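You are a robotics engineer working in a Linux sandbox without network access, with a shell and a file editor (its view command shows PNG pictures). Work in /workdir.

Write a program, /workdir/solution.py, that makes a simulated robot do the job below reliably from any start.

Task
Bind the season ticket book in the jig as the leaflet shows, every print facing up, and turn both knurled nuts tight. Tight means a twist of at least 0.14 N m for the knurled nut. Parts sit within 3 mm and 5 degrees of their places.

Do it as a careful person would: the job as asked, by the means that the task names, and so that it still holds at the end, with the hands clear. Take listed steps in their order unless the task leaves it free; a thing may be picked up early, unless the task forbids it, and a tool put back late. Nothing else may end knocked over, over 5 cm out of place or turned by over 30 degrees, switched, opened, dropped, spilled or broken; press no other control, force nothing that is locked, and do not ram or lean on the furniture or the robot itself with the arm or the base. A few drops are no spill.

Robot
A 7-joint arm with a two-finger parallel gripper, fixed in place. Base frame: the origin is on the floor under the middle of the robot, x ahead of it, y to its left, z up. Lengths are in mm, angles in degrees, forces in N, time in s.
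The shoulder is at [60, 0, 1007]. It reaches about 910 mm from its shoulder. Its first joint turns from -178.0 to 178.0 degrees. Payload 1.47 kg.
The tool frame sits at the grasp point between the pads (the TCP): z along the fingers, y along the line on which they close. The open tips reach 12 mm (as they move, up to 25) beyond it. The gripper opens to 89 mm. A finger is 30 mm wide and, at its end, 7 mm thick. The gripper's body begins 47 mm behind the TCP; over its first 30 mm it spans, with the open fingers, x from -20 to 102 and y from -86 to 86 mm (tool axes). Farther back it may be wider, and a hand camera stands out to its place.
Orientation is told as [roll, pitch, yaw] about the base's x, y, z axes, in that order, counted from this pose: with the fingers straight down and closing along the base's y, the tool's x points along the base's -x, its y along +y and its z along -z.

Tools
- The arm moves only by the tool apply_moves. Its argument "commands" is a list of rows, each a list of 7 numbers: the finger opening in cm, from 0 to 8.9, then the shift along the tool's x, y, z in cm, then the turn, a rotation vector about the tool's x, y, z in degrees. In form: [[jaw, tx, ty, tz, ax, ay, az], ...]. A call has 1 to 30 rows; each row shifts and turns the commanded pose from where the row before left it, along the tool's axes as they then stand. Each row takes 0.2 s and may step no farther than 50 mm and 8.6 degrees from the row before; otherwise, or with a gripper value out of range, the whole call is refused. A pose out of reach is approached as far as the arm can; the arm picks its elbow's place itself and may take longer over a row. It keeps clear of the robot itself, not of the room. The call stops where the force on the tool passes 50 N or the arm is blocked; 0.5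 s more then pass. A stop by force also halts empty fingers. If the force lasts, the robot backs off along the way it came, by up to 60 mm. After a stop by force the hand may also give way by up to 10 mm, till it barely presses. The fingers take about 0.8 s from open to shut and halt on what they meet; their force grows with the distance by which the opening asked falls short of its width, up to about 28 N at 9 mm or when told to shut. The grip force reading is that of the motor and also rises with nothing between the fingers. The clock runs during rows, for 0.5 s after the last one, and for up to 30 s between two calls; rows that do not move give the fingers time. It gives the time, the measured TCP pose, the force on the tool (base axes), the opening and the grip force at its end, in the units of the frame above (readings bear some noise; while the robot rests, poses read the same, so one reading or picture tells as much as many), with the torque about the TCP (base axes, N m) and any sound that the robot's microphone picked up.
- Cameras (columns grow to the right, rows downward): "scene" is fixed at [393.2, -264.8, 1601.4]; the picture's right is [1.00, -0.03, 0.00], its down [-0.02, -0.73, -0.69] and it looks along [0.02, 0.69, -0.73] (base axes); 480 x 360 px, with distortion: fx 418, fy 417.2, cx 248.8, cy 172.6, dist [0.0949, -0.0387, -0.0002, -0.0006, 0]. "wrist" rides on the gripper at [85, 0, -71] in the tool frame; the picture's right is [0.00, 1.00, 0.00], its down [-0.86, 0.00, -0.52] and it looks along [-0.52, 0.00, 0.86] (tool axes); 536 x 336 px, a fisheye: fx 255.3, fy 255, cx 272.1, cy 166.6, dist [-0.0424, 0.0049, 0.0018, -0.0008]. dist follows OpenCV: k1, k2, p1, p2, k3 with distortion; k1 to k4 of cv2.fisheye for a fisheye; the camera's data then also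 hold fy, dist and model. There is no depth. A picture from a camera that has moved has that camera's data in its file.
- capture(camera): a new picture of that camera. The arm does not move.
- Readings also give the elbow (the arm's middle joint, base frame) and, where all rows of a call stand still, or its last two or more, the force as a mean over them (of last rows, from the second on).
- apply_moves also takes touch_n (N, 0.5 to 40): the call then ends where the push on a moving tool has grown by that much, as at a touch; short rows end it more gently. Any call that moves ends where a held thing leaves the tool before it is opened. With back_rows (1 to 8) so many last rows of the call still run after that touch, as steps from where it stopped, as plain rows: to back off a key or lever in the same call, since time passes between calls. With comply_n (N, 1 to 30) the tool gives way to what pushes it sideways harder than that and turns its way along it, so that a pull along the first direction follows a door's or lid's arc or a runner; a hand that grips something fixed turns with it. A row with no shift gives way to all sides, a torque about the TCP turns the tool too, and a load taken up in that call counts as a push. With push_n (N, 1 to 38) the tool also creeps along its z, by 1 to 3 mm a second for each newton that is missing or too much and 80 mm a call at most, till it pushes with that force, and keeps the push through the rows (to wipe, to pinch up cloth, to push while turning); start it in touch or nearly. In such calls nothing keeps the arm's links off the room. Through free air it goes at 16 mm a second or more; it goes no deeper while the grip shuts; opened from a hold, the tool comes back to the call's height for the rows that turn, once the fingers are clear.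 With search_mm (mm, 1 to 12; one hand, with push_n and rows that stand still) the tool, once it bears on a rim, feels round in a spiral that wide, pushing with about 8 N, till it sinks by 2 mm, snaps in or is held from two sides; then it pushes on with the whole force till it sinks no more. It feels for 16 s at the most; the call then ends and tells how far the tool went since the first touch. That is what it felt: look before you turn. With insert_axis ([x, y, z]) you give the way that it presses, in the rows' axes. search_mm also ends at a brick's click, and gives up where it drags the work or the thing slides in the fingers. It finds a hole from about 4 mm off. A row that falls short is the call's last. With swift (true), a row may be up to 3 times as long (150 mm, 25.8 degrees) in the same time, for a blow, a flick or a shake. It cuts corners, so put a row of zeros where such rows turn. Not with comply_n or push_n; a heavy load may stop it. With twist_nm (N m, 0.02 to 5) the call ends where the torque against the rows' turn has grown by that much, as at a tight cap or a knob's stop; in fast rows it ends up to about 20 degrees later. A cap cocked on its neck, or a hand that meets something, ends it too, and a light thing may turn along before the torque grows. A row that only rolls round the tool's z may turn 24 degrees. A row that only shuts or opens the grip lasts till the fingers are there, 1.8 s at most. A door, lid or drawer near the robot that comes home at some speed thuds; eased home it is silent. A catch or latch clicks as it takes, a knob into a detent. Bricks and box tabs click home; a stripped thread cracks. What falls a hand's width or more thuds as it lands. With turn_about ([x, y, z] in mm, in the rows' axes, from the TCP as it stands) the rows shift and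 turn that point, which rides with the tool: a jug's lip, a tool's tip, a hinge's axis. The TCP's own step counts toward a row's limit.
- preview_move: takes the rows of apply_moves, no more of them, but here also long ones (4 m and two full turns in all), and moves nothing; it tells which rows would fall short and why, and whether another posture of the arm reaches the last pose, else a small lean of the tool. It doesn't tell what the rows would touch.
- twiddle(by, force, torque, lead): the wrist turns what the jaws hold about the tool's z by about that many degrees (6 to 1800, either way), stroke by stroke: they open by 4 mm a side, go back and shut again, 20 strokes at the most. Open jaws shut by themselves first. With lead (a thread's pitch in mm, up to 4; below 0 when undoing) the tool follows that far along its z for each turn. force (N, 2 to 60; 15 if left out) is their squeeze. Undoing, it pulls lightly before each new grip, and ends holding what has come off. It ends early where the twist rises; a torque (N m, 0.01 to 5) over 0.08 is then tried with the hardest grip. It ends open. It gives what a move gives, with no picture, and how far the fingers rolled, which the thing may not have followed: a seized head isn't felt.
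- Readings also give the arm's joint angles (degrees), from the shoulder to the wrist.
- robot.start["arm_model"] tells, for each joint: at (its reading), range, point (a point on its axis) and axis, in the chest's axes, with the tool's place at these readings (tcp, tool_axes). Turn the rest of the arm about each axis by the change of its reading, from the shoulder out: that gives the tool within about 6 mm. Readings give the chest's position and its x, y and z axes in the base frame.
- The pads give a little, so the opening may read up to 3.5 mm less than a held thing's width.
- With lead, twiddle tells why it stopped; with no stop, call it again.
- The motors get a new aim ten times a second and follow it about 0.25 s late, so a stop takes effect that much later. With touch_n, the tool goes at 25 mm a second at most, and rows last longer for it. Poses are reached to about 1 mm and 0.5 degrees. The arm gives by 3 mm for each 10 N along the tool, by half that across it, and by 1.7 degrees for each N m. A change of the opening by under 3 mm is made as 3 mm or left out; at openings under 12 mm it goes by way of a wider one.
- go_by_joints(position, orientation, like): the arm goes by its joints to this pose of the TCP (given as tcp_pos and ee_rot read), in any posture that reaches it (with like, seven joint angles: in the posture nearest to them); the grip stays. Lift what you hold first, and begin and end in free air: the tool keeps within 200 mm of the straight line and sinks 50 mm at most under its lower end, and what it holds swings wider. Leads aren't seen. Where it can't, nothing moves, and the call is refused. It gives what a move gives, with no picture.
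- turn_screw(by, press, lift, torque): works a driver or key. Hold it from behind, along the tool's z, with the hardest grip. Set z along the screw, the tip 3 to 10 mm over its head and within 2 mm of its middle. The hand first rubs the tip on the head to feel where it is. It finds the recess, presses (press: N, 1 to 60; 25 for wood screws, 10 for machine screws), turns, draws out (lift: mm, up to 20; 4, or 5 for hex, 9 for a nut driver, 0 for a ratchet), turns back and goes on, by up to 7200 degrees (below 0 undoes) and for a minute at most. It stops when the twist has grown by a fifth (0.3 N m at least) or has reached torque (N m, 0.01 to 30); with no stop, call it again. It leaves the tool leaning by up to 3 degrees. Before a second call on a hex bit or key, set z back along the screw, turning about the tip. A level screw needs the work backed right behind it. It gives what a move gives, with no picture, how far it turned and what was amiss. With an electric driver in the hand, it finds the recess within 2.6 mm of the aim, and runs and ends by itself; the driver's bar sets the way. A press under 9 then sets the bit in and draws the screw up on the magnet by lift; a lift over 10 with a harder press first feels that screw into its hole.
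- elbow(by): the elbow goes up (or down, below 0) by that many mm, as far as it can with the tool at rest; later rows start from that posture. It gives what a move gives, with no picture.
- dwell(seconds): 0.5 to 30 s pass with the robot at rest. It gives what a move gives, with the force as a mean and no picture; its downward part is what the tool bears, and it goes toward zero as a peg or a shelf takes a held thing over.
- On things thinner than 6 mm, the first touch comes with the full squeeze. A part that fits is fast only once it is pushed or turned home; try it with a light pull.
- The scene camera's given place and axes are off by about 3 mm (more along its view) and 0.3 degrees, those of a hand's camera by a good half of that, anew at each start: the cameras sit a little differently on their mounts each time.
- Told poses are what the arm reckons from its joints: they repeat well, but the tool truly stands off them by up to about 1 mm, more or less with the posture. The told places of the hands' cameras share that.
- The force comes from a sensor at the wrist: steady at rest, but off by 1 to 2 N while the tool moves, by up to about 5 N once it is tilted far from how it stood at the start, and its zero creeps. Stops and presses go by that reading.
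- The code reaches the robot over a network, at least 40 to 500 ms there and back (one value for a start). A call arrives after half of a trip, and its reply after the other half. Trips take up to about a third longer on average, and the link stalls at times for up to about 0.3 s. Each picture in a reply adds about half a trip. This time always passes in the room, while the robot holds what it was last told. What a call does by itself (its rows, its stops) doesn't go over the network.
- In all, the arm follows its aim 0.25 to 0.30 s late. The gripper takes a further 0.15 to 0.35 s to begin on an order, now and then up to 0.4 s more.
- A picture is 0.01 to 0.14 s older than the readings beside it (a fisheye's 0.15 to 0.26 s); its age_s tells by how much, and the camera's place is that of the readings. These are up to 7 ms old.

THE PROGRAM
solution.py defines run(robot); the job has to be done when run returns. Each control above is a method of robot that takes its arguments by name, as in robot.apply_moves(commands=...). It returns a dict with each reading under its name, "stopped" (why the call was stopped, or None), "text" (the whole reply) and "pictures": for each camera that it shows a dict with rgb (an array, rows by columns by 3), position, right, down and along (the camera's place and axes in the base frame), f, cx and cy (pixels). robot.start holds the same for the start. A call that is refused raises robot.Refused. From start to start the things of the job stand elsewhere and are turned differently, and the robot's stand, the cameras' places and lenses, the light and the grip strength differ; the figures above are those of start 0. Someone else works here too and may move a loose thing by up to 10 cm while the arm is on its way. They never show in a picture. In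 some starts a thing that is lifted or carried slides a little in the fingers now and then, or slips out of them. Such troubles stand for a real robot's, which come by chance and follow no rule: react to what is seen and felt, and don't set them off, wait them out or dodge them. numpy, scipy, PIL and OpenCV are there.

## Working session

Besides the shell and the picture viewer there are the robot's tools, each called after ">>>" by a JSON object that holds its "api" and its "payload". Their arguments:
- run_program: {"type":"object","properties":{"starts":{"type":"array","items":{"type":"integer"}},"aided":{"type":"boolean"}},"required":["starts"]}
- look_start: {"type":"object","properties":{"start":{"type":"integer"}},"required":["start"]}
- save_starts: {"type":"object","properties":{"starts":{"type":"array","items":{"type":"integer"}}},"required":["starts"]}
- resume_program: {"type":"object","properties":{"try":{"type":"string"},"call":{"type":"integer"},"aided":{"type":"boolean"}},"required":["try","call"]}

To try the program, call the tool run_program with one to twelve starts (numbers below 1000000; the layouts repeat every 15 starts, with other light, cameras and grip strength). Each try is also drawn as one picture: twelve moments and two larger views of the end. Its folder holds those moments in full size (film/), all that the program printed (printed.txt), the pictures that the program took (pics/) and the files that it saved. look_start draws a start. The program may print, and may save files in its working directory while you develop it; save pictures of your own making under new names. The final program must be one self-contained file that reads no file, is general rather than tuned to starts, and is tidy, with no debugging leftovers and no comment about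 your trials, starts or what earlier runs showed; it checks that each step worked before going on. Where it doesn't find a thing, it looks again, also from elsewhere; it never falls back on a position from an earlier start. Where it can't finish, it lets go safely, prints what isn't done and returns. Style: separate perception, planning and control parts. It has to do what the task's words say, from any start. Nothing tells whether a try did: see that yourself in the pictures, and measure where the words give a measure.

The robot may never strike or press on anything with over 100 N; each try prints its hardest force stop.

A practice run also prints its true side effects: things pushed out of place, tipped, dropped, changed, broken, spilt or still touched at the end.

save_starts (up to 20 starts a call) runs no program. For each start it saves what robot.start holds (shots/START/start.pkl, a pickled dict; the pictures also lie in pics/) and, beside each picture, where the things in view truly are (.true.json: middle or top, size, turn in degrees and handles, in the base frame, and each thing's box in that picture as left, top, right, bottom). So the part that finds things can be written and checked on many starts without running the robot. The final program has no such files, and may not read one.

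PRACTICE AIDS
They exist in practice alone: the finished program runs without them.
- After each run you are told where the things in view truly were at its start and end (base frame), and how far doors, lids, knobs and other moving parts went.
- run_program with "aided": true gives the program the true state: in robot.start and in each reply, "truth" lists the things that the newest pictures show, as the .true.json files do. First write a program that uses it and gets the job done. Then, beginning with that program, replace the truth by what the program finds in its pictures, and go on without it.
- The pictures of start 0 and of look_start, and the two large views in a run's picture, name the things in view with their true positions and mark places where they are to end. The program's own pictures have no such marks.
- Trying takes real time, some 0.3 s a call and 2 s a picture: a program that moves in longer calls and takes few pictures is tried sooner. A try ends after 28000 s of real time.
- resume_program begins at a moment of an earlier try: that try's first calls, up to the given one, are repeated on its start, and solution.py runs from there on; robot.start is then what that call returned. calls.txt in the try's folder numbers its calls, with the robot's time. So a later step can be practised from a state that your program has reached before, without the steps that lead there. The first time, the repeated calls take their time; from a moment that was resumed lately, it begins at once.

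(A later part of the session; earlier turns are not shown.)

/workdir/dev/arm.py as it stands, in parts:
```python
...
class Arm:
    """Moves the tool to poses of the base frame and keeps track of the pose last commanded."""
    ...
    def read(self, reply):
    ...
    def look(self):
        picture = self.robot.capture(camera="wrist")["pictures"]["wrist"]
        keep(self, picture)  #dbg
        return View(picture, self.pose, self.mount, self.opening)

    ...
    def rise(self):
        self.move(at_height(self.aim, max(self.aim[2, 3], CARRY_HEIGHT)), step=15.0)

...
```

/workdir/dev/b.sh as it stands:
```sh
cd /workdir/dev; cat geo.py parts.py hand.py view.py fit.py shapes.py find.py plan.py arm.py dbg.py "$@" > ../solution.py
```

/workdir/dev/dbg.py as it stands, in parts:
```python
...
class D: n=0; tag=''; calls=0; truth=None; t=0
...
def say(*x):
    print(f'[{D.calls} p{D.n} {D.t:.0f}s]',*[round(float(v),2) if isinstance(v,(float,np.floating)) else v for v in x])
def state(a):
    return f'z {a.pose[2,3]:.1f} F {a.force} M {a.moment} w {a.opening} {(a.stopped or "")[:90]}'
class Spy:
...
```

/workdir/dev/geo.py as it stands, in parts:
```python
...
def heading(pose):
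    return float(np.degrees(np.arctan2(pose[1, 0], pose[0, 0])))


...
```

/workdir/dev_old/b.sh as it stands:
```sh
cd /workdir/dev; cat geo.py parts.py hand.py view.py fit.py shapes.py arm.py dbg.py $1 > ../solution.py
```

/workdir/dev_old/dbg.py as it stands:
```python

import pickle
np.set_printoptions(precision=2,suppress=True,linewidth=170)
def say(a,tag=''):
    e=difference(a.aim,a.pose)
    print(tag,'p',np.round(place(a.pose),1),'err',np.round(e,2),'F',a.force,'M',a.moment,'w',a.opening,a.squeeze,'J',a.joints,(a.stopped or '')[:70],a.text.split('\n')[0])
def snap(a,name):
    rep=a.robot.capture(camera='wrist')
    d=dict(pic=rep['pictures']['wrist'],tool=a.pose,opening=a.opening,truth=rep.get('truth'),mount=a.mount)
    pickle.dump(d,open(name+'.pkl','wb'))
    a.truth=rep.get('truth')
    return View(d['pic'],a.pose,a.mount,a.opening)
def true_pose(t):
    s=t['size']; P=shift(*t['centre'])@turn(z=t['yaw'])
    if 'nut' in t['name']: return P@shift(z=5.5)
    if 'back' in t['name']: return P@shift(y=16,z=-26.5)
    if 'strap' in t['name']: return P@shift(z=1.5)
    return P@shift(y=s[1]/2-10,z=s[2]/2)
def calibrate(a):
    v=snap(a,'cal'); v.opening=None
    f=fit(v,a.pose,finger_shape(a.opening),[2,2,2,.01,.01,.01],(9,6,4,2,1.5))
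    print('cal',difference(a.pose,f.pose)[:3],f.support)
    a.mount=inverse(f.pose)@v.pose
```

```bash
cd /workdir/dev; cat geo.py parts.py hand.py view.py arm.py dbg.py
```

```text
"""Bind the season ticket book: back cover into the jig, the sheets and the strap onto its posts, two nuts on top.

The file has four parts: geometry, perception, planning and control. Lengths are in mm, angles in degrees, and a
pose is a 4 x 4 matrix. The frame of a sheet, a cover or the strap lies on its top face, midway between its holes
(or posts), with x along its length and y towards the bound edge.
"""
from collections import namedtuple
from copy import copy
from itertools import islice

import cv2
import numpy as np
from scipy.spatial.transform import Rotation

# ---------------------------------------------------------------------------------------------------------------
# Geometry
# ---------------------------------------------------------------------------------------------------------------

FINGERS_DOWN = np.diag([-1.0, 1.0, -1.0, 1.0])


def shift(x=0.0, y=0.0, z=0.0):
    pose = np.eye(4)
    pose[:3, 3] = x, y, z
    return pose


def turn(x=0.0, y=0.0, z=0.0):
    """Pose that turns by the given rotation vector."""
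    pose = np.eye(4)
    pose[:3, :3] = Rotation.from_rotvec([x, y, z], degrees=True).as_matrix()
    return pose


def nudge(step):
    """Pose made of three shifts and a rotation vector."""
    return shift(*step[:3]) @ turn(*step[3:6])


def difference(a, b):
    """The step that leads from pose a to pose b, in the axes of a."""
    between = inverse(a) @ b
    return np.r_[between[:3, 3], Rotation.from_matrix(between[:3, :3]).as_rotvec(degrees=True)]


def near(a, b, distance, angle=180.0):
    step = difference(a, b)
    return np.linalg.norm(step[:3]) < distance and np.linalg.norm(step[3:]) < angle


def inverse(pose):
    result = np.eye(4)
    result[:3, :3] = pose[:3, :3].T
    result[:3, 3] = -pose[:3, :3].T @ pose[:3, 3]
    return result


def transform(pose, points):
    return np.asarray(points, float) @ pose[:3, :3].T + pose[:3, 3]


def place(pose):
    return pose[:3, 3].copy()


def heading(pose):
    return float(np.degrees(np.arctan2(pose[1, 0], pose[0, 0])))


def slope(pose):
    """Angle between the pose's z and the vertical."""
    return float(np.degrees(np.arccos(min(1.0, abs(pose[2, 2])))))


def level(pose):
    return shift(*place(pose)) @ turn(z=heading(pose))


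def raised(pose, by):
    return shift(z=by) @ pose


def at_height(pose, z):
    return raised(pose, z - pose[2, 3])


def wrap(angle):
    return (angle + 180.0) % 360.0 - 180.0


def unit(vectors):
    return vectors / (np.linalg.norm(vectors, axis=-1, keepdims=True) + 1e-9)


# ---------------------------------------------------------------------------------------------------------------
# The kit and the hand
# ---------------------------------------------------------------------------------------------------------------

Part = namedtuple("Part", "name colour thickness printed length front back tab",
                  defaults=(False, 140.0, -42.0, 10.0, 0))

BRASS, RED = (165, 120, 35), (125, 38, 42)
BACK_COVER = Part("back cover", RED, 3.0)
STRAP = Part("binding strap", BRASS, 3.0, False, 132.0, -9.0, 9.0)
NUT = Part("knurled nut", BRASS, 11.0, False, 20.0, -10.0, 10.0)
SHEETS = (Part("green ticket pad", (130, 188, 152), 6.0, True),
          Part("orange ticket pad", (220, 153, 80), 6.0, True),
          Part("blue ticket pad", (128, 175, 222), 6.0, True),
          Part("black divider", (34, 35, 39), 2.0, tab=1),
          Part("pink ticket pad", (223, 169, 188), 6.0, True),
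          Part("yellow ticket pad", (222, 208, 108), 6.0, True),
          Part("purple ticket pad", (165, 134, 192), 6.0, True),
          Part("white divider", (225, 223, 222), 2.0, tab=-1),
          Part("front cover", RED, 3.0, True),
          STRAP)
PADS = [part for part in SHEETS if part.name.endswith("pad")]

POST_X, POST_RADIUS, POST_HEIGHT, THREAD_LENGTH, THREAD_PITCH = 45.0, 3.0, 56.5, 12.0, 1.0
HOLE_RADIUS, NUT_RADIUS, NUT_BORE = 3.6, 10.0, 3.4
TABLE, RIB_HEIGHT, JIG_FLOOR, JIG_WALL = 740.0, 15.0, 12.0, 7.0
JIG_HEIGHT = TABLE + JIG_FLOOR
SEAT = shift(y=16.0, z=BACK_COVER.thickness)


def width(part):
    return part.back - part.front


def grip_width(part):
    return 2 * POST_RADIUS if part is BACK_COVER else width(part)


def middle(part):
    """From a part's frame to the middle of its top face."""
    return shift(y=(part.front + part.back) / 2)


def reversed_pose(part, pose):
    """The pose of a part that covers the same ground the other way round."""
    return pose @ middle(part) @ turn(z=180) @ inverse(middle(part))

SHOULDER = np.array([60.0, 0.0, 1007.0])
LENS_CIRCLE = 262.0
FULL_OPENING = 89.0
CAMERA_BOX = ((0, -45, -110), (104, 45, -44))


def tip_depth(opening):
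    """How far the finger tips reach beyond the TCP."""
    return float(np.interp(opening, [0, 12, 20, 30, 40, 52, 60, 70, 80, 89],
                           [24.5, 25.2, 25.2, 24.8, 24.0, 22.6, 21.1, 18.8, 15.8, 12.4]))


def hand_boxes(opening, pad=1.5):
    """Boxes in the tool frame that hold the fingers, their links and the palm."""
    half, tip = opening / 2, tip_depth(opening)
    boxes = [((-26, -54, -150), (26 + pad, 54, -46 + pad))]
    for inner, outer, top, bottom, width in ((half, half + 7, tip - 11, tip, 15), (half, half + 14, tip - 52, tip - 10, 16),
                                             (half - 3, half + 30, tip - 75, tip - 42, 16)):
        for side in (-1, 1):
            low, high = sorted((side * (inner - pad), side * (outer + pad)))
            boxes.append(((-width - pad, low, top), (width + pad, high, bottom + pad)))
    return boxes

# ---------------------------------------------------------------------------------------------------------------
# Perception
# ---------------------------------------------------------------------------------------------------------------


class View:
    """A picture together with the camera that took it."""

    def __init__(self, picture, tool=None, mount=None, opening=None):
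        self.image = np.asarray(picture["rgb"], np.float32)
        self.toned = tones(cv2.GaussianBlur(self.image, (0, 0), 0.6))
        self.pose = camera_pose(picture) if tool is None else tool @ mount
        self.focal = np.array([picture["f"], picture.get("fy", picture["f"])], float)
        self.centre = np.array([picture["cx"], picture["cy"]], float)
        self.dist = np.r_[np.asarray(picture.get("dist", []), float), np.zeros(5)][:5]
        self.fisheye = picture.get("model") == "fisheye"
        self.tool = tool
        self.opening = opening

    def project(self, points):
        q = transform(inverse(self.pose), points)
        k = self.dist
        if self.fisheye:
            radius = np.hypot(q[..., 0], q[..., 1]) + 1e-9
            t = np.arctan2(radius, q[..., 2])
            t2 = t * t
            flat = q[..., :2] * (t * (1 + t2 * (k[0] + t2 * (k[1] + t2 * (k[2] + t2 * k[3])))) / radius)[..., None]
        else:
            a, b = np.moveaxis(np.clip(q[..., :2] / np.maximum(q[..., 2:], 1.0), -1.2, 1.2), -1, 0)
            r2 = a * a + b * b
            gain = 1 + r2 * (k[0] + r2 * (k[1] + r2 * k[4]))
            flat = np.stack([a * gain + 2 * k[2] * a * b + k[3] * (r2 + 2 * a * a),
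                             b * gain + 2 * k[3] * a * b + k[2] * (r2 + 2 * b * b)], -1)
        return flat * self.focal + self.centre

    def sample(self, pixels):
        return look_up(self.image, pixels, cv2.INTER_CUBIC)

    def tones(self, pixels):
        return look_up(self.toned, pixels, cv2.INTER_LINEAR)

    def shows(self, points, margin=3):
        """Which points lie in the picture and are not hidden by the hand."""
        pixels = self.project(points)
        rows, columns = self.image.shape[:2]
        inside = ((pixels >= margin) & (pixels <= [columns - 1 - margin, rows - 1 - margin])).all(-1)
        if self.fisheye:
            inside &= np.linalg.norm(pixels - self.centre, axis=-1) < LENS_CIRCLE - margin
        if self.opening is not None:
            to_tool = inverse(self.tool)
            inside &= ~hidden(transform(to_tool, place(self.pose)), transform(to_tool, points), hand_boxes(self.opening))
        return inside

    def plan(self, pose, size, pitch):
        """The picture as it lies on the xy plane of a pose: colours, which cells show, and the cells' places."""
        xs, ys = (np.arange(-(n // 2), n // 2 + 1) * pitch for n in np.int32(np.array(size) / pitch))
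        points = transform(pose, np.stack(np.meshgrid(xs, ys, [0.0]), -1)[:, :, 0])
        return np.clip(self.sample(self.project(points)), 0, 255), self.shows(points), points


def look_up(image, pixels, interpolation):
    flat = np.asarray(pixels, np.float32).reshape(-1, pixels.shape[-2], 2)
    values = cv2.remap(image, flat, None, interpolation, borderMode=cv2.BORDER_REPLICATE)
    return values.reshape(pixels.shape[:-1] + (3,))


def tones(colours):
    """Colours on a scale on which steps between dark ones count for more."""
    return np.float32(np.sqrt(np.maximum(colours, 0) + 4.0) * 22.0)


def camera_pose(picture):
    left, _, right = np.linalg.svd(np.array([picture["right"], picture["down"], picture["along"]], float).T)
    pose = shift(*picture["position"])
    pose[:3, :3] = left @ right
    return pose


def hidden(eye, points, boxes):
    """Which points a set of axis-aligned boxes, each (low corner, high corner), hides from the eye."""
    ray = points - eye
    ray = np.where(np.abs(ray) < 1e-6, 1e-6, ray)
    result = np.zeros(points.shape[:-1], bool)
    for low, high in boxes:
        a, b = (np.array(low) - eye) / ray, (np.array(high) - eye) / ray
        enter, leave = np.minimum(a, b).max(-1), np.maximum(a, b).min(-1)
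        result |= (enter < leave) & (leave > 0) & (enter < 1)
    return result

# ---------------------------------------------------------------------------------------------------------------
# Control
# ---------------------------------------------------------------------------------------------------------------


class Trouble(Exception):
    """A step has not worked out."""


class Arm:
    """Moves the tool to poses of the base frame and keeps track of the pose last commanded."""

    def __init__(self, robot):
        self.robot = robot
        self.aim = np.eye(4)
        self.read(robot.start)
        self.mount = inverse(self.pose) @ camera_pose(robot.start["pictures"]["wrist"])
        self.jaw = FULL_OPENING

    def read(self, reply):
        self.pose = shift(*reply["tcp_pos"])
        self.pose[:3, :3] = Rotation.from_euler("xyz", reply["ee_rot"], degrees=True).as_matrix()
        self.pose = self.pose @ FINGERS_DOWN
        self.force = np.array(reply["wrist_force"], float)
        self.moment = np.array(reply["moment"], float)
        self.opening = float(reply["grip_width"])
        self.stopped = reply.get("stopped")
        self.text = reply["text"]
        if self.stopped or not near(self.aim, self.pose, 1.8, 0.9):
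            self.aim = self.pose
        return not self.stopped

    def look(self):
        picture = self.robot.capture(camera="wrist")["pictures"]["wrist"]
        keep(self, picture)  #dbg
        return View(picture, self.pose, self.mount, self.opening)

    def overview(self):
        return View(self.robot.capture(camera="scene")["pictures"]["scene"])

    def follow(self, path, rest=1, **options):
        """Run through closely spaced poses. Returns whether nothing stopped the tool."""
        poses = [self.aim, *path] + [path[-1]] * rest
        steps = [difference(a, b) for a, b in zip(poses, poses[1:])]
        rows = [[self.jaw / 10, *(step[:3] / 10).tolist(), *step[3:].tolist()] for step in steps]
        for first in range(0, len(rows), 30):
            self.aim = poses[min(first + 30, len(rows))]
            if not self.read(self.robot.apply_moves(commands=rows[first:first + 30], **options)):
                return False
        return True

    def move(self, target, step=25.0, rest=1, **options):
        return self.follow(line(self.aim, target, step), rest, **options)

    def travel(self, target):
        if not self.follow(route(self.aim, target), rest=2):
            raise Trouble("the arm was stopped on its way: " + self.stopped)

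    def rise(self):
        self.move(at_height(self.aim, max(self.aim[2, 3], CARRY_HEIGHT)), step=15.0)

    def settle(self, target):
        """Go to a pose in free air as exactly as the arm can."""
        self.move(target, step=15.0)
        for _ in range(3):
            if near(self.pose, target, 0.3, 0.25):
                break
            self.aim = self.pose
            self.move(target)

    def lower(self, by, touch=3.0, step=4.0):
        """Go straight down till something is touched. Returns whether the way was free."""
        return self.move(raised(self.aim, -by), step, touch_n=touch)

    def feel(self, force=4.0, radius=2.0):
        """Push lightly and circle, so that what is held finds its way over a rim."""
        self.follow([self.aim], push_n=force, search_mm=radius)

    def grip(self, jaw):
        self.jaw = float(jaw)
        self.follow([self.aim])

    def reposture(self, target):
        """Go to a pose in the plain posture: elbow up, the arm in one upright plane."""
        like = [bearing(target), 10.0, 0.0, 100.0, 0.0, 70.0, wrist_spin(target)]
        angles = Rotation.from_matrix((target @ FINGERS_DOWN)[:3, :3]).as_euler("xyz", degrees=True)
        self.aim = target
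        self.read(self.robot.go_by_joints(position=place(target).tolist(), orientation=angles.tolist(), like=like))

import pickle
np.set_printoptions(precision=2,suppress=True,linewidth=190)
class D: n=0; tag=''; calls=0; truth=None; t=0
def keep(a,picture):
    D.n+=1
    pickle.dump(dict(pic=picture,tool=a.pose,opening=a.opening,mount=a.mount,truth=D.truth),open(f'{D.n:03d}_{D.tag}.pkl','wb'))
def say(*x):
    print(f'[{D.calls} p{D.n} {D.t:.0f}s]',*[round(float(v),2) if isinstance(v,(float,np.floating)) else v for v in x])
def state(a):
    return f'z {a.pose[2,3]:.1f} F {a.force} M {a.moment} w {a.opening} {(a.stopped or "")[:90]}'
class Spy:
    def __init__(s,r):
        s.r=r; s.start=r.start; s.Refused=r.Refused; D.truth=r.start.get('truth')
        if 'wrist' not in (s.start.get('pictures') or {}): s.start['pictures']=r.capture(camera='wrist')['pictures']
    def __getattr__(s,n):
        f=getattr(s.r,n)
        def g(**k):
            rep=f(**k); D.calls+=1; D.t=rep.get('time_s',D.t); D.truth=rep.get('truth',D.truth)
            for l in rep['text'].split('\n'):
                if 'sound' in l or 'heard' in l or 'microphone' in l: say('SOUND',l[:150])
            return rep
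        return g
def true_pose(t):
    s=t['size']; P=shift(*t['centre'])@turn(z=t['yaw'])
    if 'nut' in t['name']: return P@shift(z=5.5)
    if 'back' in t['name']: return P@shift(y=16,z=-26.5)
    if 'strap' in t['name']: return P@shift(z=1.5)
    return P@shift(y=s[1]/2-10,z=s[2]/2)
```

```bash
cd /workdir/dev; cat fit.py shapes.py find.py
```

```text
SAMPLES = 5
Outline = namedtuple("Outline", "points along out depth")
Fit = namedtuple("Fit", "pose support score")


def edge(start, end, out, depth=0.0, length=12.0):
    """A straight edge in pieces of about the given length. Depth is that of a wall below it."""
    start, way = np.array(start, float), np.subtract(end, start)
    count = max(1, int(round(np.linalg.norm(way) / length)))
    points = start + np.linspace(0, 1, count * SAMPLES).reshape(count, SAMPLES, 1) * way
    return Outline(points, np.broadcast_to(unit(way), points.shape),
                   np.broadcast_to(unit(np.array(out, float)), points.shape), np.full(count, depth))


def straight(start, end, depth=0.0, length=12.0, trim=2.0):
    """The edge of a level face that lies to the left of the way from start to end, without its very corners."""
    along = unit(np.subtract(end, start))
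    return edge(start + trim * along, end - trim * along, np.cross(along, [0, 0, 1.0]), depth, length)


def ring(centre, radius, depth=0.0, hole=False, count=8, about=None):
    """A level circle, or the half of it that lies about a direction."""
    angles = (np.arange(count * SAMPLES).reshape(count, SAMPLES) + 0.5) * 2 * np.pi / (count * SAMPLES)
    if about is not None:
        angles = np.arctan2(about[1], about[0]) + (angles - np.pi) / 2
    radial = np.stack([np.cos(angles), np.sin(angles), 0 * angles], -1)
    return Outline(centre + radius * radial, np.cross([0, 0, 1.0], radial), -radial if hole else radial,
                   np.full(count, depth))


def joined(outlines):
    return Outline(*map(np.concatenate, zip(*outlines)))


def chosen(outline, which):
    return Outline(*(a[which] for a in outline))


def polygon(corners, **options):
    corners = [np.array([x, y, 0.0]) for x, y in corners]
    return joined(straight(a, b, **options) for a, b in zip(corners, corners[1:] + corners[:1]))


def in_picture(view, pose, outline):
    """An outline's pixels, its outward normals there, and how many pixels wide the wall below each piece shows."""
    pixels, along, out, foot = (view.project(transform(pose, outline.points + step)) for step in
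                                (0, 0.1 * outline.along, 0.1 * outline.out, -outline.depth[:, None, None] * [0, 0, 1]))
    normals = unit((along - pixels)[..., ::-1] * [1, -1])
    normals *= np.sign((normals * (out - pixels)).sum(-1, keepdims=True))
    return pixels, normals, np.maximum(((foot - pixels) * normals).sum(-1).mean(1), 0)


def trace(view, pose, shape):
    """The pieces of a shape's outline that a view shows: their pixels, normals and vagueness, how the pixels move
    with each freedom of the pose, and the share of the outline that they are. A wide wall shows its foot as well."""
    outline = shape(transform(inverse(pose), place(view.pose)))
    wall = in_picture(view, pose, outline)[2]
    wide, drop = wall > 3, outline.depth[:, None, None] * [0, 0, 1]
    tops = outline._replace(points=outline.points - 0.5 * drop * ((wall > 0) & ~wide)[:, None, None])
    feet = outline._replace(points=outline.points - drop)
    outline = joined([tops, chosen(feet, wide)])
    vague = np.r_[np.where(wide, 1.0, wall), np.ones(wide.sum())]
    pixels, normals, _ = in_picture(view, pose, outline)
    rates = np.stack([view.project(transform(pose @ nudge(step), outline.points)) - pixels
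                      for step in 0.01 * np.eye(6)], -1) / 0.01
    shown = view.shows(transform(pose, outline.points)).all(1)
    return pixels[shown], normals[shown], vague[shown], rates[shown], shown.mean()


def contrast(view, pixels, normals, span):
    """How well the colours on the two sides of outline points differ, from 0 to 1."""
    rise = np.linalg.norm(view.tones(pixels + span * normals) - view.tones(pixels - span * normals), axis=-1)
    return (rise / (rise + 30.0)).mean(-1)


def roam(view, pose, shape, slack, random):
    """Draw ever closer clouds of poses, and give the one whose outline lies best on edges."""
    spread = np.diag(np.square(slack))
    for _ in range(8):
        pixels, normals, _, rates, share = trace(view, pose, shape)
        if share < 0.2:
            break
        pixels, normals, rates = (a[:, 1::2].reshape(-1, *a.shape[2:]) for a in (pixels, normals, rates))
        steps = random.multivariate_normal(np.zeros(6), spread, 400)
        moves = np.einsum("pij,sj->spi", rates, steps)
        span = np.clip(0.5 * (moves * normals).sum(-1).std(), 1.0, 6.0)
        best = steps[np.argsort(-contrast(view, pixels + moves, normals, span))[:25]]
        pose, spread = pose @ nudge(best.mean(0)), 0.8 * np.cov(best.T) + 0.2 * spread
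    return pose


def find_edges(view, pixels, normals, reach):
    """For each piece of an outline: how far outward (in pixels) an edge lies, and how strong it is."""
    offsets = np.arange(-reach - 1.0, reach + 1.01, 0.25)
    profile = view.sample(pixels[:, :, None] + offsets[:, None] * normals[:, :, None]).mean(1)
    rise = np.linalg.norm(profile[:, 6:] - profile[:, :-6], axis=-1)
    offsets = offsets[3:-3]
    peaks = (rise[:, 1:-1] >= rise[:, 2:]) & (rise[:, 1:-1] > rise[:, :-2])
    best = (peaks * rise[:, 1:-1] / (1 + (offsets[1:-1] / reach) ** 2)).argmax(1) + 1
    before, height, after = (rise[np.arange(len(rise)), best + i] for i in (-1, 0, 1))
    fine = np.clip(0.125 * (after - before) / np.maximum(2 * height - before - after, 1e-6), -0.25, 0.25)
    return offsets[best] + fine, height * peaks.any(1)


def refine(view, pose, shape, expected, slack):
    """Pull a shape onto the nearest edges. A seventh unknown takes up the spread of bright areas into dark ones."""
    slack, bias = np.r_[slack, 0.25], 0.0
    for reach in (3.0, 2.0, 1.5):
        pixels, normals, vague, rates, share = trace(view, pose, shape)
        if share < 0.2:
            return Fit(pose, 0.0, 0.0)
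        offsets, strength = find_edges(view, pixels, normals, reach)
        weights = (strength > 6) / (0.12 + 4.0 / np.maximum(strength, 1.0) + 0.3 * vague)
        across = np.c_[np.einsum("spij,spi->sj", rates, normals) / SAMPLES, np.ones(len(offsets))]
        step = robust_step(across, offsets - bias, weights, np.r_[difference(expected, pose), bias], slack, reach)
        misses = offsets - bias - across @ step
        pose, bias = pose @ nudge(step), bias + step[6]
    support = np.mean((weights > 0) & (np.abs(misses) < 0.6 + 0.3 * vague)) * min(1.0, 2 * share)
    sharpness = contrast(view, pixels + rates @ step[:6], normals, 1.0).mean()
    return Fit(pose, support, support + sharpness - 0.002 * np.sum((difference(expected, pose) / slack[:6]) ** 2))


def robust_step(rates, gaps, weights, drift, slack, reach):
    """Least squares step that closes the gaps and gives little weight to those which disagree with the rest."""
    step = np.zeros(rates.shape[1])
    for tolerance in np.geomspace(reach, max(0.4, reach / 5), 6):
        share = weights ** 2 / (1 + ((gaps - rates @ step) / tolerance) ** 2) ** 2
        step = np.linalg.solve(rates.T * share @ rates + np.diag(slack ** -2.0),
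                               rates.T * share @ gaps - drift / slack ** 2)
    return step


def fit(view, expected, shape, slack, tries=4):
    """The best fit of a shape to a view. Slack tells how far each of the six freedoms may be off what is expected."""
    random = np.random.default_rng(int(view.image.sum()))
    starts = [expected] + [roam(view, expected, shape, slack, random) for _ in range(tries)]
    return max((refine(view, start, shape, expected, slack) for start in starts), key=lambda f: f.score)


def face_outline(part):
    x, front, back = part.length / 2, part.front, part.back
    tab = [(part.tab * a, front - b) for a, b in ((25, 0), (25, 7), (65, 7), (65, 0))][::part.tab] if part.tab else []
    return polygon([(-x, front), *tab, (x, front), (x, back), (-x, back)], depth=part.thickness)


def flanks(eye, axis, radius, low, high):
    """The two upright lines that bound a cylinder as seen from the eye."""
    across = np.cross(unit((axis - eye) * [1, 1, 0]), [0, 0, 1.0])
    return joined(edge(axis + out * radius + [0, 0, low], axis + out * radius + [0, 0, high], out, length=5.0)
                  for out in (across, -across))


def post_outline(eye, x):
    """The sides of a post's thread and the far rim of its tip."""
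    foot, top = np.array([x, 0, 0]), POST_HEIGHT - 0.7
    return joined([flanks(eye, foot, POST_RADIUS, top - 15.0, top),
                   ring(foot + [0, 0, top], POST_RADIUS, count=4, about=foot - eye)])


def posts_shape(eye):
    return joined(post_outline(eye, x) for x in (-POST_X, POST_X))


def hole_outline(eye, x, depth):
    """A hole's rim, and what shows of its lower rim."""
    centre = np.array([x, 0, 0])
    lower = ring(centre - [0, 0, depth], HOLE_RADIUS, hole=True)
    through = lower.points + (eye - lower.points) * depth / (eye[2] + depth)
    shown = np.linalg.norm(through - centre, axis=-1).mean(1) < HOLE_RADIUS - 0.6
    return joined([ring(centre, HOLE_RADIUS, hole=True), chosen(lower, shown)])


def shape_of(part, threaded=False):
    """A part's shape: a function that gives its outline as seen from an eye. Posts hide a threaded sheet's holes."""
    if part is NUT:
        rings = [ring((0, 0, 0), NUT_RADIUS, NUT.thickness, count=12), ring((0, 0, 0), NUT_BORE, hole=True)]
        return lambda eye: joined([*rings, flanks(eye, np.zeros(3), NUT_RADIUS, 1.0 - NUT.thickness, -1.0)])
    face = face_outline(part)
    if part is BACK_COVER:
        return lambda eye: joined([face, posts_shape(eye)])
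    return lambda eye: joined([face] + [hole_outline(eye, x, part.thickness) for x in (-POST_X, POST_X) if not threaded])


def jig_shape(eye=None):
    """The label and the outer edges of the walls and the base. The frame lies in the middle of the pocket's floor."""
    label = polygon([(-30, 30), (30, 30), (30, 40), (-30, 40)], trim=1.0)
    ends = [edge((x, 31, 0), (x, 39, 0), (x, 0, 0), length=3.0) for x in (-30, 30)]
    base = polygon([(-94.7, -41.7), (94.7, -41.7), (94.7, 41.7), (-94.7, 41.7)], depth=JIG_FLOOR, length=20.0)
    walls = []
    for side in (-1, 1):
        corners = [(side * x, side * y, JIG_WALL)
                   for x, y in ((40, -28), (40, -34.7), (82.7, -34.7), (82.7, 34.7), (40, 34.7), (40, 28))]
        walls += [straight(a, b, trim=1.0) for a, b in zip(corners, corners[1:])]
    return joined([label, *ends, base, *walls])


def finger_shape(opening):
    """The edges of the wide open fingers that the hand's camera sees against the background, in the tool frame."""
    edges = []
    for side in (-1, 1):
        y = side * (opening / 2 + np.array([7.6, 8.45, 0.75, 0.2, 3.5, 6.0]))
        edges += [edge((15, y[0], -2), (15, y[0], 8), (0, side, 0), length=5.0),
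                  edge((15, y[1], -22), (15, y[1], -8), (0, side, 0), length=5.0),
                  edge((-12, y[2], 11), (11, y[2], 11), (0, -side, 0), length=5.0),
                  edge((-14, y[3], -14), (-14, y[3], 8), (0, -side, 0), length=5.0),
                  edge((15, y[4], 10.1), (15, y[5], 10.1), (0, 0, 1))]
    outline = joined(edges)
    return lambda eye: outline


Lead = namedtuple("Lead", "score pose view")


def colour_misfit(seen, colour):
    """How badly colours fit a part's colour, under unknown exposure and with channels that may be burnt out."""
    gap = np.log((np.clip(seen, 0, 255) + 15.0) / (np.array(colour) + 15.0))
    valid = seen < 250
    count = valid.sum(-1, keepdims=True)
    gain = np.where(count > 0, (gap * valid).sum(-1, keepdims=True) / np.maximum(count, 1), gap.max(-1, keepdims=True))
    rest = np.where(valid, gap - gain, np.maximum(gap - gain, 0))
    vivid = np.log(max(colour) + 15.0) - np.log(min(colour) + 15.0)
    return (rest ** 2).sum(-1) / (0.09 + 0.11 * vivid) ** 2 + (gain[..., 0] / 0.55) ** 2


def likeness(seen, colour):
    return 1 / (1 + (colour_misfit(seen, colour) / 3.0) ** 2)


def edge_field(colours, shown):
    """Strength and direction of the edges in a plan, as the cosine and sine of the doubled angle."""
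    gx, gy = (cv2.Sobel(tones(colours), cv2.CV_32F, *order, scale=0.25) for order in ((1, 0), (0, 1)))
    xx, xy, yy = (gx * gx).sum(-1), (gx * gy).sum(-1), (gy * gy).sum(-1)
    size = np.sqrt(xx + yy)
    weight = cv2.erode(np.float32(shown), np.ones((3, 3))) / ((size + 1.0) * (size + 25.0))
    return [(xx - yy) * weight, 2 * xy * weight]


def detect(view, outline, height, headings, pitch, colour=None, count=3):
    """Level poses at a height whose outline best matches the edges and the colour in a hand camera's view."""
    span = 2.0 * (view.pose[2, 3] - height) + 200.0
    colours, shown, points = view.plan(at_height(level(view.pose), height), (span, span * 0.8), pitch)
    fields = edge_field(colours, shown) + ([likeness(colours, colour) * shown] if colour else [])
    fields = [cv2.GaussianBlur(np.float32(field), (0, 0), 0.8) for field in fields]
    flat, out = outline.points.reshape(-1, 3), outline.out.reshape(-1, 3)
    half = int((np.linalg.norm(flat, axis=1).max() + 5.0) / pitch) + 1
    scores = []
    for angle in headings:
        doubled = 2 * (np.arctan2(out[:, 1], out[:, 0]) + np.radians(angle))
        kernels = np.zeros((3, 2 * half + 1, 2 * half + 1), np.float32)
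        for layer, offset, value in ((0, 0, np.cos(doubled)), (1, 0, np.sin(doubled)), (2, -4, 1.0), (2, 5, -1.0)):
            cells = np.int32(np.round(transform(turn(z=angle), flat + offset * out) / pitch)) + half
            np.add.at(kernels[layer], (cells[:, 1], cells[:, 0]), value / len(flat))
        scores.append(sum(cv2.filter2D(f, -1, k, borderType=cv2.BORDER_CONSTANT) for f, k in zip(fields, kernels)))
    best, which = np.max(scores, 0), np.argmax(scores, 0)
    peaks = sorted(zip(*np.nonzero((best >= cv2.dilate(best, np.ones((9, 9)))) & (best > 0.2))), key=lambda c: -best[c])
    return [Lead(best[cell], shift(*points[cell]) @ turn(z=heading(view.pose) + headings[which[cell]]), view)
            for cell in peaks[:count]]


def rectangle(part):
    x, y = part.length / 2, width(part) / 2
    return polygon([(-x, -y), (x, -y), (x, y), (-x, y)], length=10.0)


def hue(colour):
    red, green, blue = colour
    return np.degrees(np.arctan2(np.sqrt(3.0) * (green - blue), 2.0 * red - green - blue))


def mismatch(view, part, pose):
    """How unlike a part the middle of a face looks, by its colour and its print. From 1 on, it is something else."""
    colours, shown, _ = view.plan(pose @ middle(part), (min(64.0, part.length - 6), width(part) - 6), 1.0)
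    if shown.mean() < 0.5:
        return np.inf
    detail = np.linalg.norm(tones(colours) - tones(cv2.medianBlur(np.uint8(colours), 13)), axis=-1)
    ink = np.percentile(detail[shown], 88)
    doubts = [colour_misfit(np.median(colours[shown], 0), part.colour) / 9.0]
    if part.colour != BRASS:
        doubts.append(10.0 / max(ink, 1.0) if part.printed else ink / 30.0)
    if part in PADS:
        gaps = {pad: abs(wrap(hue(pad.colour) - hue(colours[shown].mean(0)))) for pad in PADS}
        doubts.append(gaps[part] / (gaps[part] + min(gaps[pad] for pad in PADS if pad is not part)) / 0.75)
    mismatch.last = doubts[0], ink, doubts[-1]  #dbg
    return float(max(doubts))


def leads_for(part, view):
    """Where a view may show a part, each place scored by its outline and its looks."""
    if part is NUT:
        leads = detect(view, shape_of(NUT)(np.array([1.0, 0, 300])), TABLE + 9.0, [0], 1.5, BRASS, count=4)
    else:
        pitch = 3.0 if part is STRAP else 4.0
        leads = detect(view, rectangle(part), TABLE + RIB_HEIGHT, np.arange(0, 180, 6), pitch, part.colour)
    for score, pose, _ in leads:
        pose = pose @ inverse(middle(part))
        doubt = mismatch(view, part, pose)
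        if score > 0.5 and doubt < 1.0:
            yield Lead(score - 0.5 * doubt, pose, view)


def along_sight(view, pose, height):
    """The pose that lies at another height on the same line of sight."""
    sight = place(pose) - place(view.pose)
    return shift(*sight * (height - pose[2, 3]) / sight[2]) @ pose


def either_way(part, pose):
    return [pose] if part in (NUT, STRAP) else [pose, reversed_pose(part, pose)]


def lying(view, part, guess, doubt):
    """Fits of a part near a guess: level on the table, level on the ribs, and resting anyhow."""
    spin = 0.01 if part is NUT else 3.0
    flat, free = np.array([doubt, doubt, 0.7, 0.4, 0.4, spin]), np.array([doubt, doubt, 5.0, 6.0, 6.0, spin])
    for pose in either_way(part, guess):
        for height in (0.0, RIB_HEIGHT):
            yield fit(view, along_sight(view, level(pose), TABLE + height + part.thickness), shape_of(part), flat, 3)
        found = fit(view, pose, shape_of(part), free)
        yield found._replace(score=found.score - 0.1)


def sharpness(view, pose, shape):
    pixels, normals, _, _, share = trace(view, pose, shape)
    return share * contrast(view, pixels, normals, 1.5).mean() if share else 0.0


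def find(part, views, taken):
    """Yield the poses at which the views seem to show a part, the likeliest first, leaving out places that are taken."""
    taken = list(taken)
    for _, pose, view in sorted((lead for view in views for lead in leads_for(part, view)), key=lambda l: -l.score):
        spot = place(pose @ middle(part))
        if all(np.linalg.norm((spot - other)[:2]) > 18.0 for other in taken):
            taken.append(spot)
            found = max(lying(view, part, pose, 3.0),
                        key=lambda f: f.score + sum(sharpness(other, f.pose, shape_of(part)) for other in views))
            find.last = _, found.support, found.score  #dbg
            if found.support > 0.5:
                yield found.pose


def measure(view, part, guess):
    """The pose of a part that lies near a guess in a close view, or None."""
    found = max(lying(view, part, guess, 4.0), key=lambda f: f.score)
    say('  measure', difference(guess, found.pose), found.support, found.score, 'mis', mismatch(view, part, found.pose))  #dbg
    return found.pose if found.support > 0.6 and mismatch(view, part, found.pose) < 1.0 else None


def measure_held(view, part, guess):
    """The pose of a held part, or None. It stays where it was gripped unless the view shows that it slid."""
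    if part is NUT:
        slid = (2.0, 0.3, 2.0, 0.5, 4.0, 0.01)
    elif part is BACK_COVER:
        slid = (2.0, 1.5, 3.0, 1.0, 3.0, 3.0)
    else:
        slid = (3.0, 0.6, 4.0, 2.0 if part is STRAP else 6.0, 3.0, 0.5)
    still = fit(view, guess, shape_of(part), np.minimum(slid, (0.5, 0.6, 0.5, 0.5, 0.5, 0.5)), 2)
    moved = fit(view, guess, shape_of(part), np.array(slid), 6)
    found = moved if moved.score > still.score + 0.05 else still
    say('  held', difference(guess, found.pose), found.support, 'moved', moved.score - still.score)  #dbg
    return found.pose if found.support > 0.5 else None


def measure_posts(view, guess):
    """The back cover's pose by the tips of its posts, or None."""
    found = fit(view, guess, posts_shape, np.array([1.0, 1.0, 0.3, 0.01, 0.01, 0.8]))
    say('  posts', difference(guess, found.pose), found.support)  #dbg
    return at_height(found.pose, guess[2, 3]) if found.support > 0.5 else None


def find_jig(views):
    """The jig's pose by its best match in any view, or None."""
    leads = [lead for view in views for lead in detect(view, jig_shape(), JIG_HEIGHT, np.arange(0, 360, 5), 3.0, count=1)]
    fits = [fit(view, pose, jig_shape, np.array([3.0, 3.0, 0.5, 0.01, 0.01, 3.0]))
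            for _, pose, view in sorted(leads, key=lambda lead: -lead.score)[:3]]
    best = max(fits, key=lambda f: f.score, default=None)
    return best.pose if best and best.support > 0.6 else None


def mount_error(view):
    """How far the hand's camera sits from its given place, by where the wide open fingers show."""
    bare = copy(view)
    bare.opening = None
    found = fit(bare, view.tool, finger_shape(view.opening), np.array([2.5, 2.5, 2.5, 0.01, 0.01, 0.01]))
    return difference(view.tool, found.pose)[:3]
```

```bash
cd /workdir/dev; cat plan.py lib.py data.py show.py; cut -c1-200 ../runs/026_start16/printed.txt | tail -60
```

```text
# ---------------------------------------------------------------------------------------------------------------
# Planning
# ---------------------------------------------------------------------------------------------------------------

CARRY_HEIGHT = 855.0
LONGEST_STRETCH, WIDEST_SPIN = 642.0, 155.0
OVERHANG = 6.0
Grasp = namedtuple("Grasp", "tool jaw direct")


def bearing(pose):
    return float(np.degrees(np.arctan2(pose[1, 3] - SHOULDER[1], pose[0, 3] - SHOULDER[0])))


def wrist_spin(pose):
    """About the angle of the last joint at a tool pose."""
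    return wrap(bearing(pose) - heading(pose))


def stretch(pose):
    """Distance from the shoulder to the wrist that a tool pose asks for."""
    flange = place(pose) - 247.0 * pose[:3, 2] - SHOULDER
    along = flange @ pose[:3, 2]
    return float(np.hypot(along, np.sqrt(flange @ flange - along ** 2) - 76.0))


def reachable(pose):
    return max(stretch(pose), stretch(raised(pose, 60.0))) < LONGEST_STRETCH and abs(wrist_spin(pose)) < WIDEST_SPIN


def line(start, end, step):
    """Poses along the straight way from start to end, at most a step apart."""
    rotation = difference(start, end)[3:]
    way = place(end) - place(start)
    count = int(max(1, np.ceil(np.linalg.norm(way) / step), np.ceil(np.linalg.norm(rotation) / 8.0)))
    return [shift(*way * t) @ start @ turn(*rotation * t) for t in np.arange(1, count + 1) / count]


def swing(start, end, step=45.0):
    """Poses from start to end, turning the wrist the way that its range allows."""
    spin = wrist_spin(start), wrist_spin(end)
    yaw = bearing(start) - spin[0], bearing(start) + wrap(bearing(end) - bearing(start)) - spin[1]
    lean = [difference(turn(z=y) @ turn(x=180), shift(*-place(p)) @ p)[3:] for y, p in zip(yaw, (start, end))]
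    way = place(end) - place(start)
    count = int(max(1, np.ceil(np.linalg.norm(way) / step),
                    np.ceil(np.hypot(yaw[1] - yaw[0], np.linalg.norm(lean[1] - lean[0])) / 7.5)))
    return [shift(*place(start) + way * t) @ turn(z=yaw[0] + (yaw[1] - yaw[0]) * t) @ turn(x=180)
            @ turn(*lean[0] + (lean[1] - lean[0]) * t) for t in np.arange(1, count + 1) / count]


def route(start, end):
    """Up to carrying height, across, and down."""
    high = [at_height(pose, max(CARRY_HEIGHT, pose[2, 3])) for pose in (start, end)]
    return line(start, high[0], 25.0) + swing(*high) + line(high[1], end, 25.0)


def viewpoint(direction, radius, height=1045.0, lean=30.0):
    """A tool pose from which the hand's camera looks down on the table."""
    return shift(*SHOULDER[:2]) @ turn(z=direction) @ shift(x=radius, z=height) @ turn(x=180) @ turn(y=lean)


def sheet_grasps(part):
    """Grasps by the long edges. Those near an end, with the hand leaning, are for parts that lie far off."""
    for offset, lean in ((0, 0), (0, 4), (49, 8), (49, 15), (49, 22), (49, 30), (49, 38)):
        for side in (1, -1):
            if offset and side == part.tab:
                continue
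            tips = shift(x=side * offset, z=7.5 * np.sin(np.radians(lean)) - part.thickness - OVERHANG)
            hand = turn(z=90 - 90 * side) @ FINGERS_DOWN @ turn(y=lean) @ shift(z=-tip_depth(width(part) - 2))
            yield Grasp(middle(part) @ tips @ hand, width(part) + 12.0, offset == 0)


def cover_grasps():
    for side in (1, -1):
        yield Grasp(shift(x=side * POST_X, z=POST_HEIGHT - 8.0) @ turn(z=90 - 90 * side) @ FINGERS_DOWN, 40.0, True)


def nut_grasps(pose):
    """Grasps from straight above, first those that keep the camera on the robot's side, away from the leaflets."""
    for spin in (150, -150, 120, -120, 90, -90, 45, -45):
        tool = turn(z=bearing(pose) - spin - heading(pose)) @ turn(x=180)
        yield Grasp(shift(z=2.0 - NUT.thickness) @ tool @ shift(z=-tip_depth(2 * NUT_RADIUS)), 32.0, True)


def block(pose, xs, ys, zs):
    """Points that fill a box."""
    axes = (np.linspace(low, high, int((high - low) / 5) + 2) for low, high in (xs, ys, zs))
    return transform(pose, np.stack(np.meshgrid(*axes), -1).reshape(-1, 3))


def jig_points(jig, stack):
    """Points that stand for the jig and for what is in it."""
    points = [block(jig, (-95, 95), (-42, 42), (-JIG_FLOOR, 0)), block(jig, (-83, 83), (-35, 35), (0, JIG_WALL))]
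    if stack is not None:
        points.append(block(jig @ SEAT, (-70, 70), (-49, 10), (0, stack)))
        points += [block(jig @ SEAT, (x - 10, x + 10), (-10, 10), (0, POST_HEIGHT)) for x in (-POST_X, POST_X)]
    return np.concatenate(points)


def collides(tool, opening, points):
    local = transform(inverse(tool), points)
    return any(((local > low) & (local < high)).all(1).any() for low, high in [*hand_boxes(opening), CAMERA_BOX])


def grasps_of(part, pose, obstacles):
    """The grasps that the arm can reach, those clear of known obstacles first."""
    grasps = nut_grasps(pose) if part is NUT else cover_grasps() if part is BACK_COVER else sheet_grasps(part)
    return sorted((grasp for grasp in grasps if reachable(pose @ grasp.tool)),
                  key=lambda grasp: collides(pose @ grasp.tool, grasp.jaw, obstacles))
import sys,pickle,os,json
D="/workdir/dev"
for _n in os.environ.get('PARTS','geo parts hand view fit shapes find plan').split(): exec(compile(open(f'{D}/{_n}.py').read(),f'{D}/{_n}.py','exec'))
def loadv(f,mount=None):
    d=pickle.load(open(f,'rb'))
    if 'pic' in d: v=View(d['pic'],d['tool'],d['mount'] if mount is None else mount,d['opening'])
    else:
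        T=shift(*d['p']); T[:3,:3]=d['R']; v=View(d['pictures']['wrist'],T,mount,d.get('w',89))
    v.truth=d.get('truth'); v.name=os.path.basename(f)[:-4]; v.d=d
    return v
def draw(v,items,scale=3,crop=True,pad=25):
    im=cv2.resize(np.uint8(v.image[...,::-1]),None,fx=scale,fy=scale,interpolation=cv2.INTER_CUBIC)
    allp=[]
    for pose,o in items:
        P=transform(pose,o.points); uv=v.project(P); sh=v.shows(P)
        for q,s in zip(uv.reshape(-1,2),sh.ravel()):
            c=(q+.5)*scale-.5
            if np.abs(c).max()<5000: cv2.circle(im,(int(round(c[0])),int(round(c[1]))),1 if scale>3 else 0,(255,0,255) if s else (255,255,0),-1); allp.append(c)
    if crop and allp:
        a=np.array(allp); lo=np.maximum(a.min(0)-pad*scale,0).astype(int); hi=(a.max(0)+pad*scale).astype(int)
        im=im[lo[1]:hi[1],lo[0]:hi[0]]
    return im
def tile(out,ims,cols):
    ims=[i for i in ims if i.size]
    h=max(i.shape[0] for i in ims); w=max(i.shape[1] for i in ims)
    ims=[cv2.copyMakeBorder(i,0,h-i.shape[0],0,w-i.shape[1],cv2.BORDER_CONSTANT) for i in ims]
    while len(ims)%cols: ims.append(ims[0]*0)
    cv2.imwrite(out,np.vstack([np.hstack(ims[i:i+cols]) for i in range(0,len(ims),cols)]))
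np.set_printoptions(precision=2,suppress=True,linewidth=170)
exec(open('/workdir/dev/lib.py').read())
import glob
def true_pose(t):
    s=t['size']; P=shift(*t['centre'])@turn(z=t['yaw'])
    if 'nut' in t['name']: return P@shift(z=5.5)
    if 'back' in t['name']: return P@shift(y=16,z=-26.5)
    if 'strap' in t['name']: return P@shift(z=1.5)
    return P@shift(y=s[1]/2-10,z=s[2]/2)
def things(s):
    T=[]
    for k in range(s%15,75,15):
      for c in ('scene','wrist'):
        for t in json.load(open(f'/workdir/shots/{k}/pics/000_{c}.true.json'))['things']:
            if not any(u['name']==t['name'] and np.allclose(u['centre'],t['centre'],atol=12) for u in T): T.append(t)
    return T
def start_views(s):
    d=pickle.load(open(f'/workdir/shots/{s}/start.pkl','rb'))
    T=shift(*d['tcp_pos']); T[:3,:3]=Rotation.from_euler('xyz',d['ee_rot'],degrees=True).as_matrix(); T=T@FINGERS_DOWN
    w=d['pictures']['wrist']
    return View(d['pictures']['scene']),View(w,T,inverse(T)@camera_pose(w),89)
def survey_views(s):
    R=glob.glob(f'/workdir/runs/021_start{s}')[0]
    return [loadv(f'{R}/s{i}.pkl') for i in range(3)],View(pickle.load(open(f'{R}/scene.pkl','rb'))['pic'])
def survey6(s):
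    R=glob.glob(f'/workdir/runs/025_start{s}')[0]
    W=[loadv(f) for f in sorted(glob.glob(R+'/00?_survey.pkl'))]
    c=f'/workdir/v/mount{s}.npy'
    if not os.path.exists(c):
        M=[]
        for v in W:
            op=v.opening; v.opening=None; f=fit(v,v.tool,finger_shape(op),np.array([2.5,2.5,2.5,.01,.01,.01])); v.opening=op; M.append(difference(v.tool,f.pose)[:3])
        np.save(c,shift(*-np.median(M,0))@W[0].d['mount'])
    for v in W: v.pose=v.tool@np.load(c)
    return W,[View(pickle.load(open(f'{R}/scene{k}.pkl','rb'))['pic']) for k in (3,5)]
S6=[52,31,72,13,68,65,46,29,39,11,62,18]
import sys,pickle,cv2,numpy as np
def load(f):
    d=pickle.load(open(f,'rb'))
    if 'pic' in d: return d['pic']
    p=d['pictures']; return list(p.values())[0] if len(p)==1 else p['wrist']
def sheet(out,ims,cols):
    ims=list(ims)
    while len(ims)%cols: ims.append(ims[0]*0)
    cv2.imwrite(out,np.vstack([np.hstack(ims[i:i+cols]) for i in range(0,len(ims),cols)]))
if __name__=='__main__':
    out,sc,cols=sys.argv[1],float(sys.argv[2]),int(sys.argv[3])
    ims=[cv2.resize((load(f)['rgb'][...,::-1] if f.endswith('pkl') else cv2.imread(f)),(int(536*sc),int(336*sc)),interpolation=cv2.INTER_CUBIC if sc>1 else cv2.INTER_AREA) for f in sys.argv[4:]]
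    for im,f in zip(ims,sys.argv[4:]): cv2.putText(im,f.split('/')[-1][:-4],(2,12),0,.45,(0,255,255))
    sheet(out,ims,cols)
[177 p28 417s] purple ticket pad lead [177.19 456.1  759.61] -35.87 0.2 [1.24 0.98 1.79]
[179 p29 424s]   measure [ 0.51 -0.05  1.52 -0.16 -0.02  0.08] 0.94 1.73 mis 0.18
[185 p29 436s]   grip z 772.7 F [-0.3 -0.4  2.3] M [-0.03  0.01  0.02] w 52.0 
[188 p30 441s]   held [-0.38  0.02  0.29 -0.05  0.    0.17] 0.9 moved 0.03
[188 p30 441s]   posts [ 1.09 -0.25 -0.09  0.    0.    0.13] 0.6
[193 p30 450s]   lower: room 8.1 below tips 10.99 z 817.7 F [-0.1  0.2  0. ] M [0.01 0.04 0.02] w 52.0 stopped in row 6: the force on the tool changed by as much as was asked; the commanded pos
[194 p30 455s]   feel: room 1.0 [-0.1  -1.42] z 810.6 F [-1.   0.   1.1] M [-0.03 -0.07  0.01] w 52.0 stopped in row 2: it sank and bears again, or is held from two sides; the commanded pose i
[197 p31 458s]   placed [-1.5  -1.08  1.85  0.05 -0.38 -0.12] 0.97 0.21
[201 p31 469s]   tamp 6.6 6.4 z 817.9 F [-1.  -2.   6.8] M [-0.05  0.03  0.03] w 0.0 
[201 p31 469s]   grew -0.4
[201 p31 469s] white divider lead [ 90.07 626.48 756.41] -35.67 0.2 [1.24 0.98 1.82]
[203 p32 477s]   measure [ 0.02 -0.99  0.86 -0.4   0.02 -0.12] 0.94 1.8 mis 0.08
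[209 p32 490s]   grip z 772.3 F [-0.2  0.  -0.2] M [ 0.05 -0.04  0.01] w 52.0 
[212 p33 496s]   held [ 0.1  -0.02  0.26  0.22  0.06 -0.07] 0.89 moved 0.0
[212 p33 496s]   posts [-0.97 -0.21 -0.09 -0.   -0.    0.11] 0.9
[217 p33 505s]   lower: room 0.2 below tips 12.44 z 815.8 F [-0.3  0.2 -0.2] M [ 0.01 -0.04  0.02] w 52.0 stopped in row 6: the force on the tool changed by as much as was asked; the commanded pos
[220 p34 509s]   placed [ 0.59 -0.5   0.86 -0.12  0.03 -0.51] 1.0 0.07
[224 p34 519s]   tamp 2.4 2.1 z 819.6 F [-1.8 -2.6  6.8] M [-0.01  0.05  0.04] w 0.0 
[224 p34 519s]   grew -0.3
[224 p34 519s] front cover lead [647.89 119.81 757.69] -46.14 0.11 [0.86 0.89 1.56]
[226 p35 527s]   measure [ 0.19 -0.3   0.3   0.28 -0.1  -0.12] 0.76 1.48 mis 0.09
[229 p35 535s]   grip z 771.8 F [ 0.   0.1 -0.4] M [ 0.02 -0.03  0.02] w 52.0 
[232 p36 541s]   held [-0.39 -0.08  0.64 -0.24  0.26 -0.07] 0.91 moved 0.0
[232 p36 541s]   posts [ 0.    0.29 -0.04 -0.   -0.   -0.14] 0.8
[237 p36 550s]   lower: room 0.1 below tips 9.95 z 817.7 F [0.1 0.1 0. ] M [ 0.02 -0.02  0.02] w 52.0 stopped in row 6: the force on the tool changed by as much as was asked; the commanded pos
[240 p37 554s]   placed [-0.76 -0.23  1.18  0.21  0.22  0.14] 0.93 0.09
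[244 p37 564s]   tamp 3.2 3.0 z 822.5 F [-2.2 -2.6  6.8] M [0.   0.03 0.03] w 0.0 
[244 p37 564s]   grew -0.1
[244 p37 564s] binding strap lead [279.01 597.45 757.83] 144.33 0.07 [0.94 0.98 1.68]
[246 p38 576s]   measure [-0.14  0.59 -0.29 -0.01 -0.39 -0.1 ] 0.82 1.48 mis 0.03
[252 p38 587s]   grip z 773.3 F [-0.3 -0.1 -0.2] M [ 0.02 -0.04  0.01] w 17.9 
[255 p39 596s]   held [ 1.44  0.41 -2.49  0.89 -0.98 -0.07] 0.76 moved 0.25
[255 p39 596s]   posts [ 0.33 -0.22  0.01  0.    0.    0.13] 0.9
[260 p39 604s]   lower: room 8.5 below tips 1.06 z 831.7 F [-0.8 -1.1  0.4] M [-0.03 -0.08 -0.05] w 17.9 stopped in row 4: the force on the tool changed by as much as was asked; the commanded pos
[261 p39 608s]   feel: room 0.5 [0.04 0.38] z 823.7 F [-0.2 -0.6  1. ] M [ 0.03 -0.02  0.01] w 17.9 stopped in row 2: it sank and bears again, or is held from two sides; the commanded pose i
[264 p40 611s]   placed [-0.43  0.07 -0.5  -0.1  -0.15  0.38] 0.71 0.3
[268 p40 621s]   tamp 3.0 2.9 z 825.4 F [-2.2 -2.2  6.7] M [-0.05 -0.02  0.01] w 0.0 
[268 p40 621s]   grew -0.1
[280 p46 644s] knurled nut lead [312.7  333.75 750.95] -35.41 0.07 [1.19 1.   1.73]
[282 p47 654s]   measure [-0.32  0.03 -2.36 -6.23 -4.05 -0.  ] 0.82 1.4 mis 0.1
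[287 p47 664s]   short 1.88 z 766.5 F [-0.3  0.3 -0.2] M [-0.02 -0.05  0.01] w 32.3 stopped in row 6: the force on the tool changed by as much as was asked; the commanded pos
[289 p47 667s]   grip z 767.4 F [-0.8  0.   0. ] M [ 0.04 -0.13  0.02] w 20.0 
[293 p48 678s]   held [0.36 0.01 0.83 0.09 4.83 0.  ] 0.88 moved 0.13
[293 p48 678s]   posts [0. 0. 0. 0. 0. 0.] 0.0
[293 p48 678s]   nut in hand [ 0.16  0.01 18.15]
[298 p48 687s]   touch -1.95 z 838.7 F [-1.  0.  0.] M [ 0.02 -0.1   0.02] w 20.0 stopped in row 5: the force on the tool changed by as much as was asked; the commanded pos
Traceback (most recent call last):
  File "solution.py", line 1156, in run
    job.attempt(job.add_nut, x)
    ~~~~~~~~~~~^^^^^^^^^^^^^^^^
  File "solution.py", line 1025, in attempt
    return step(*arguments, choice)
  File "solution.py", line 1135, in add_nut
    say('  twiddle', z(), arm.joints[6], arm.text[-330:].replace('\n', '|'))  #dbg
                          ^^^^^^^^^^
AttributeError: 'Arm' object has no attribute 'joints'
```

```bash
cd /workdir/dev; sed -n 295,305p ../runs/026_start16/calls.txt | cut -c1-200; cat > e18.py <<'EOF'

def run(robot):
    robot=Spy(robot)
    arm=Arm(robot)
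    print(robot.start.keys())
    say(state(arm), heading(arm.pose))
    D.tag='nut'
    for k in range(6):
        r=robot.twiddle(by=1800 if k else 360, force=15, torque=0.2, lead=1)
        arm.read(r)
        say(state(arm), heading(arm.pose)); print(r['text']); print({k:v for k,v in r.items() if k not in('text','pictures')})
        arm.look()
        if arm.pose[2,3]<829.5 and k>3: break
    arm.jaw=40; arm.rise(); arm.look()
EOF
sh b.sh e18.py
```

```text
295 682.6 s apply_moves
296 684.0 s apply_moves
297 685.4 s apply_moves
298 687.4 s apply_moves
299 687.9 s capture
300 709.2 s twiddle
```

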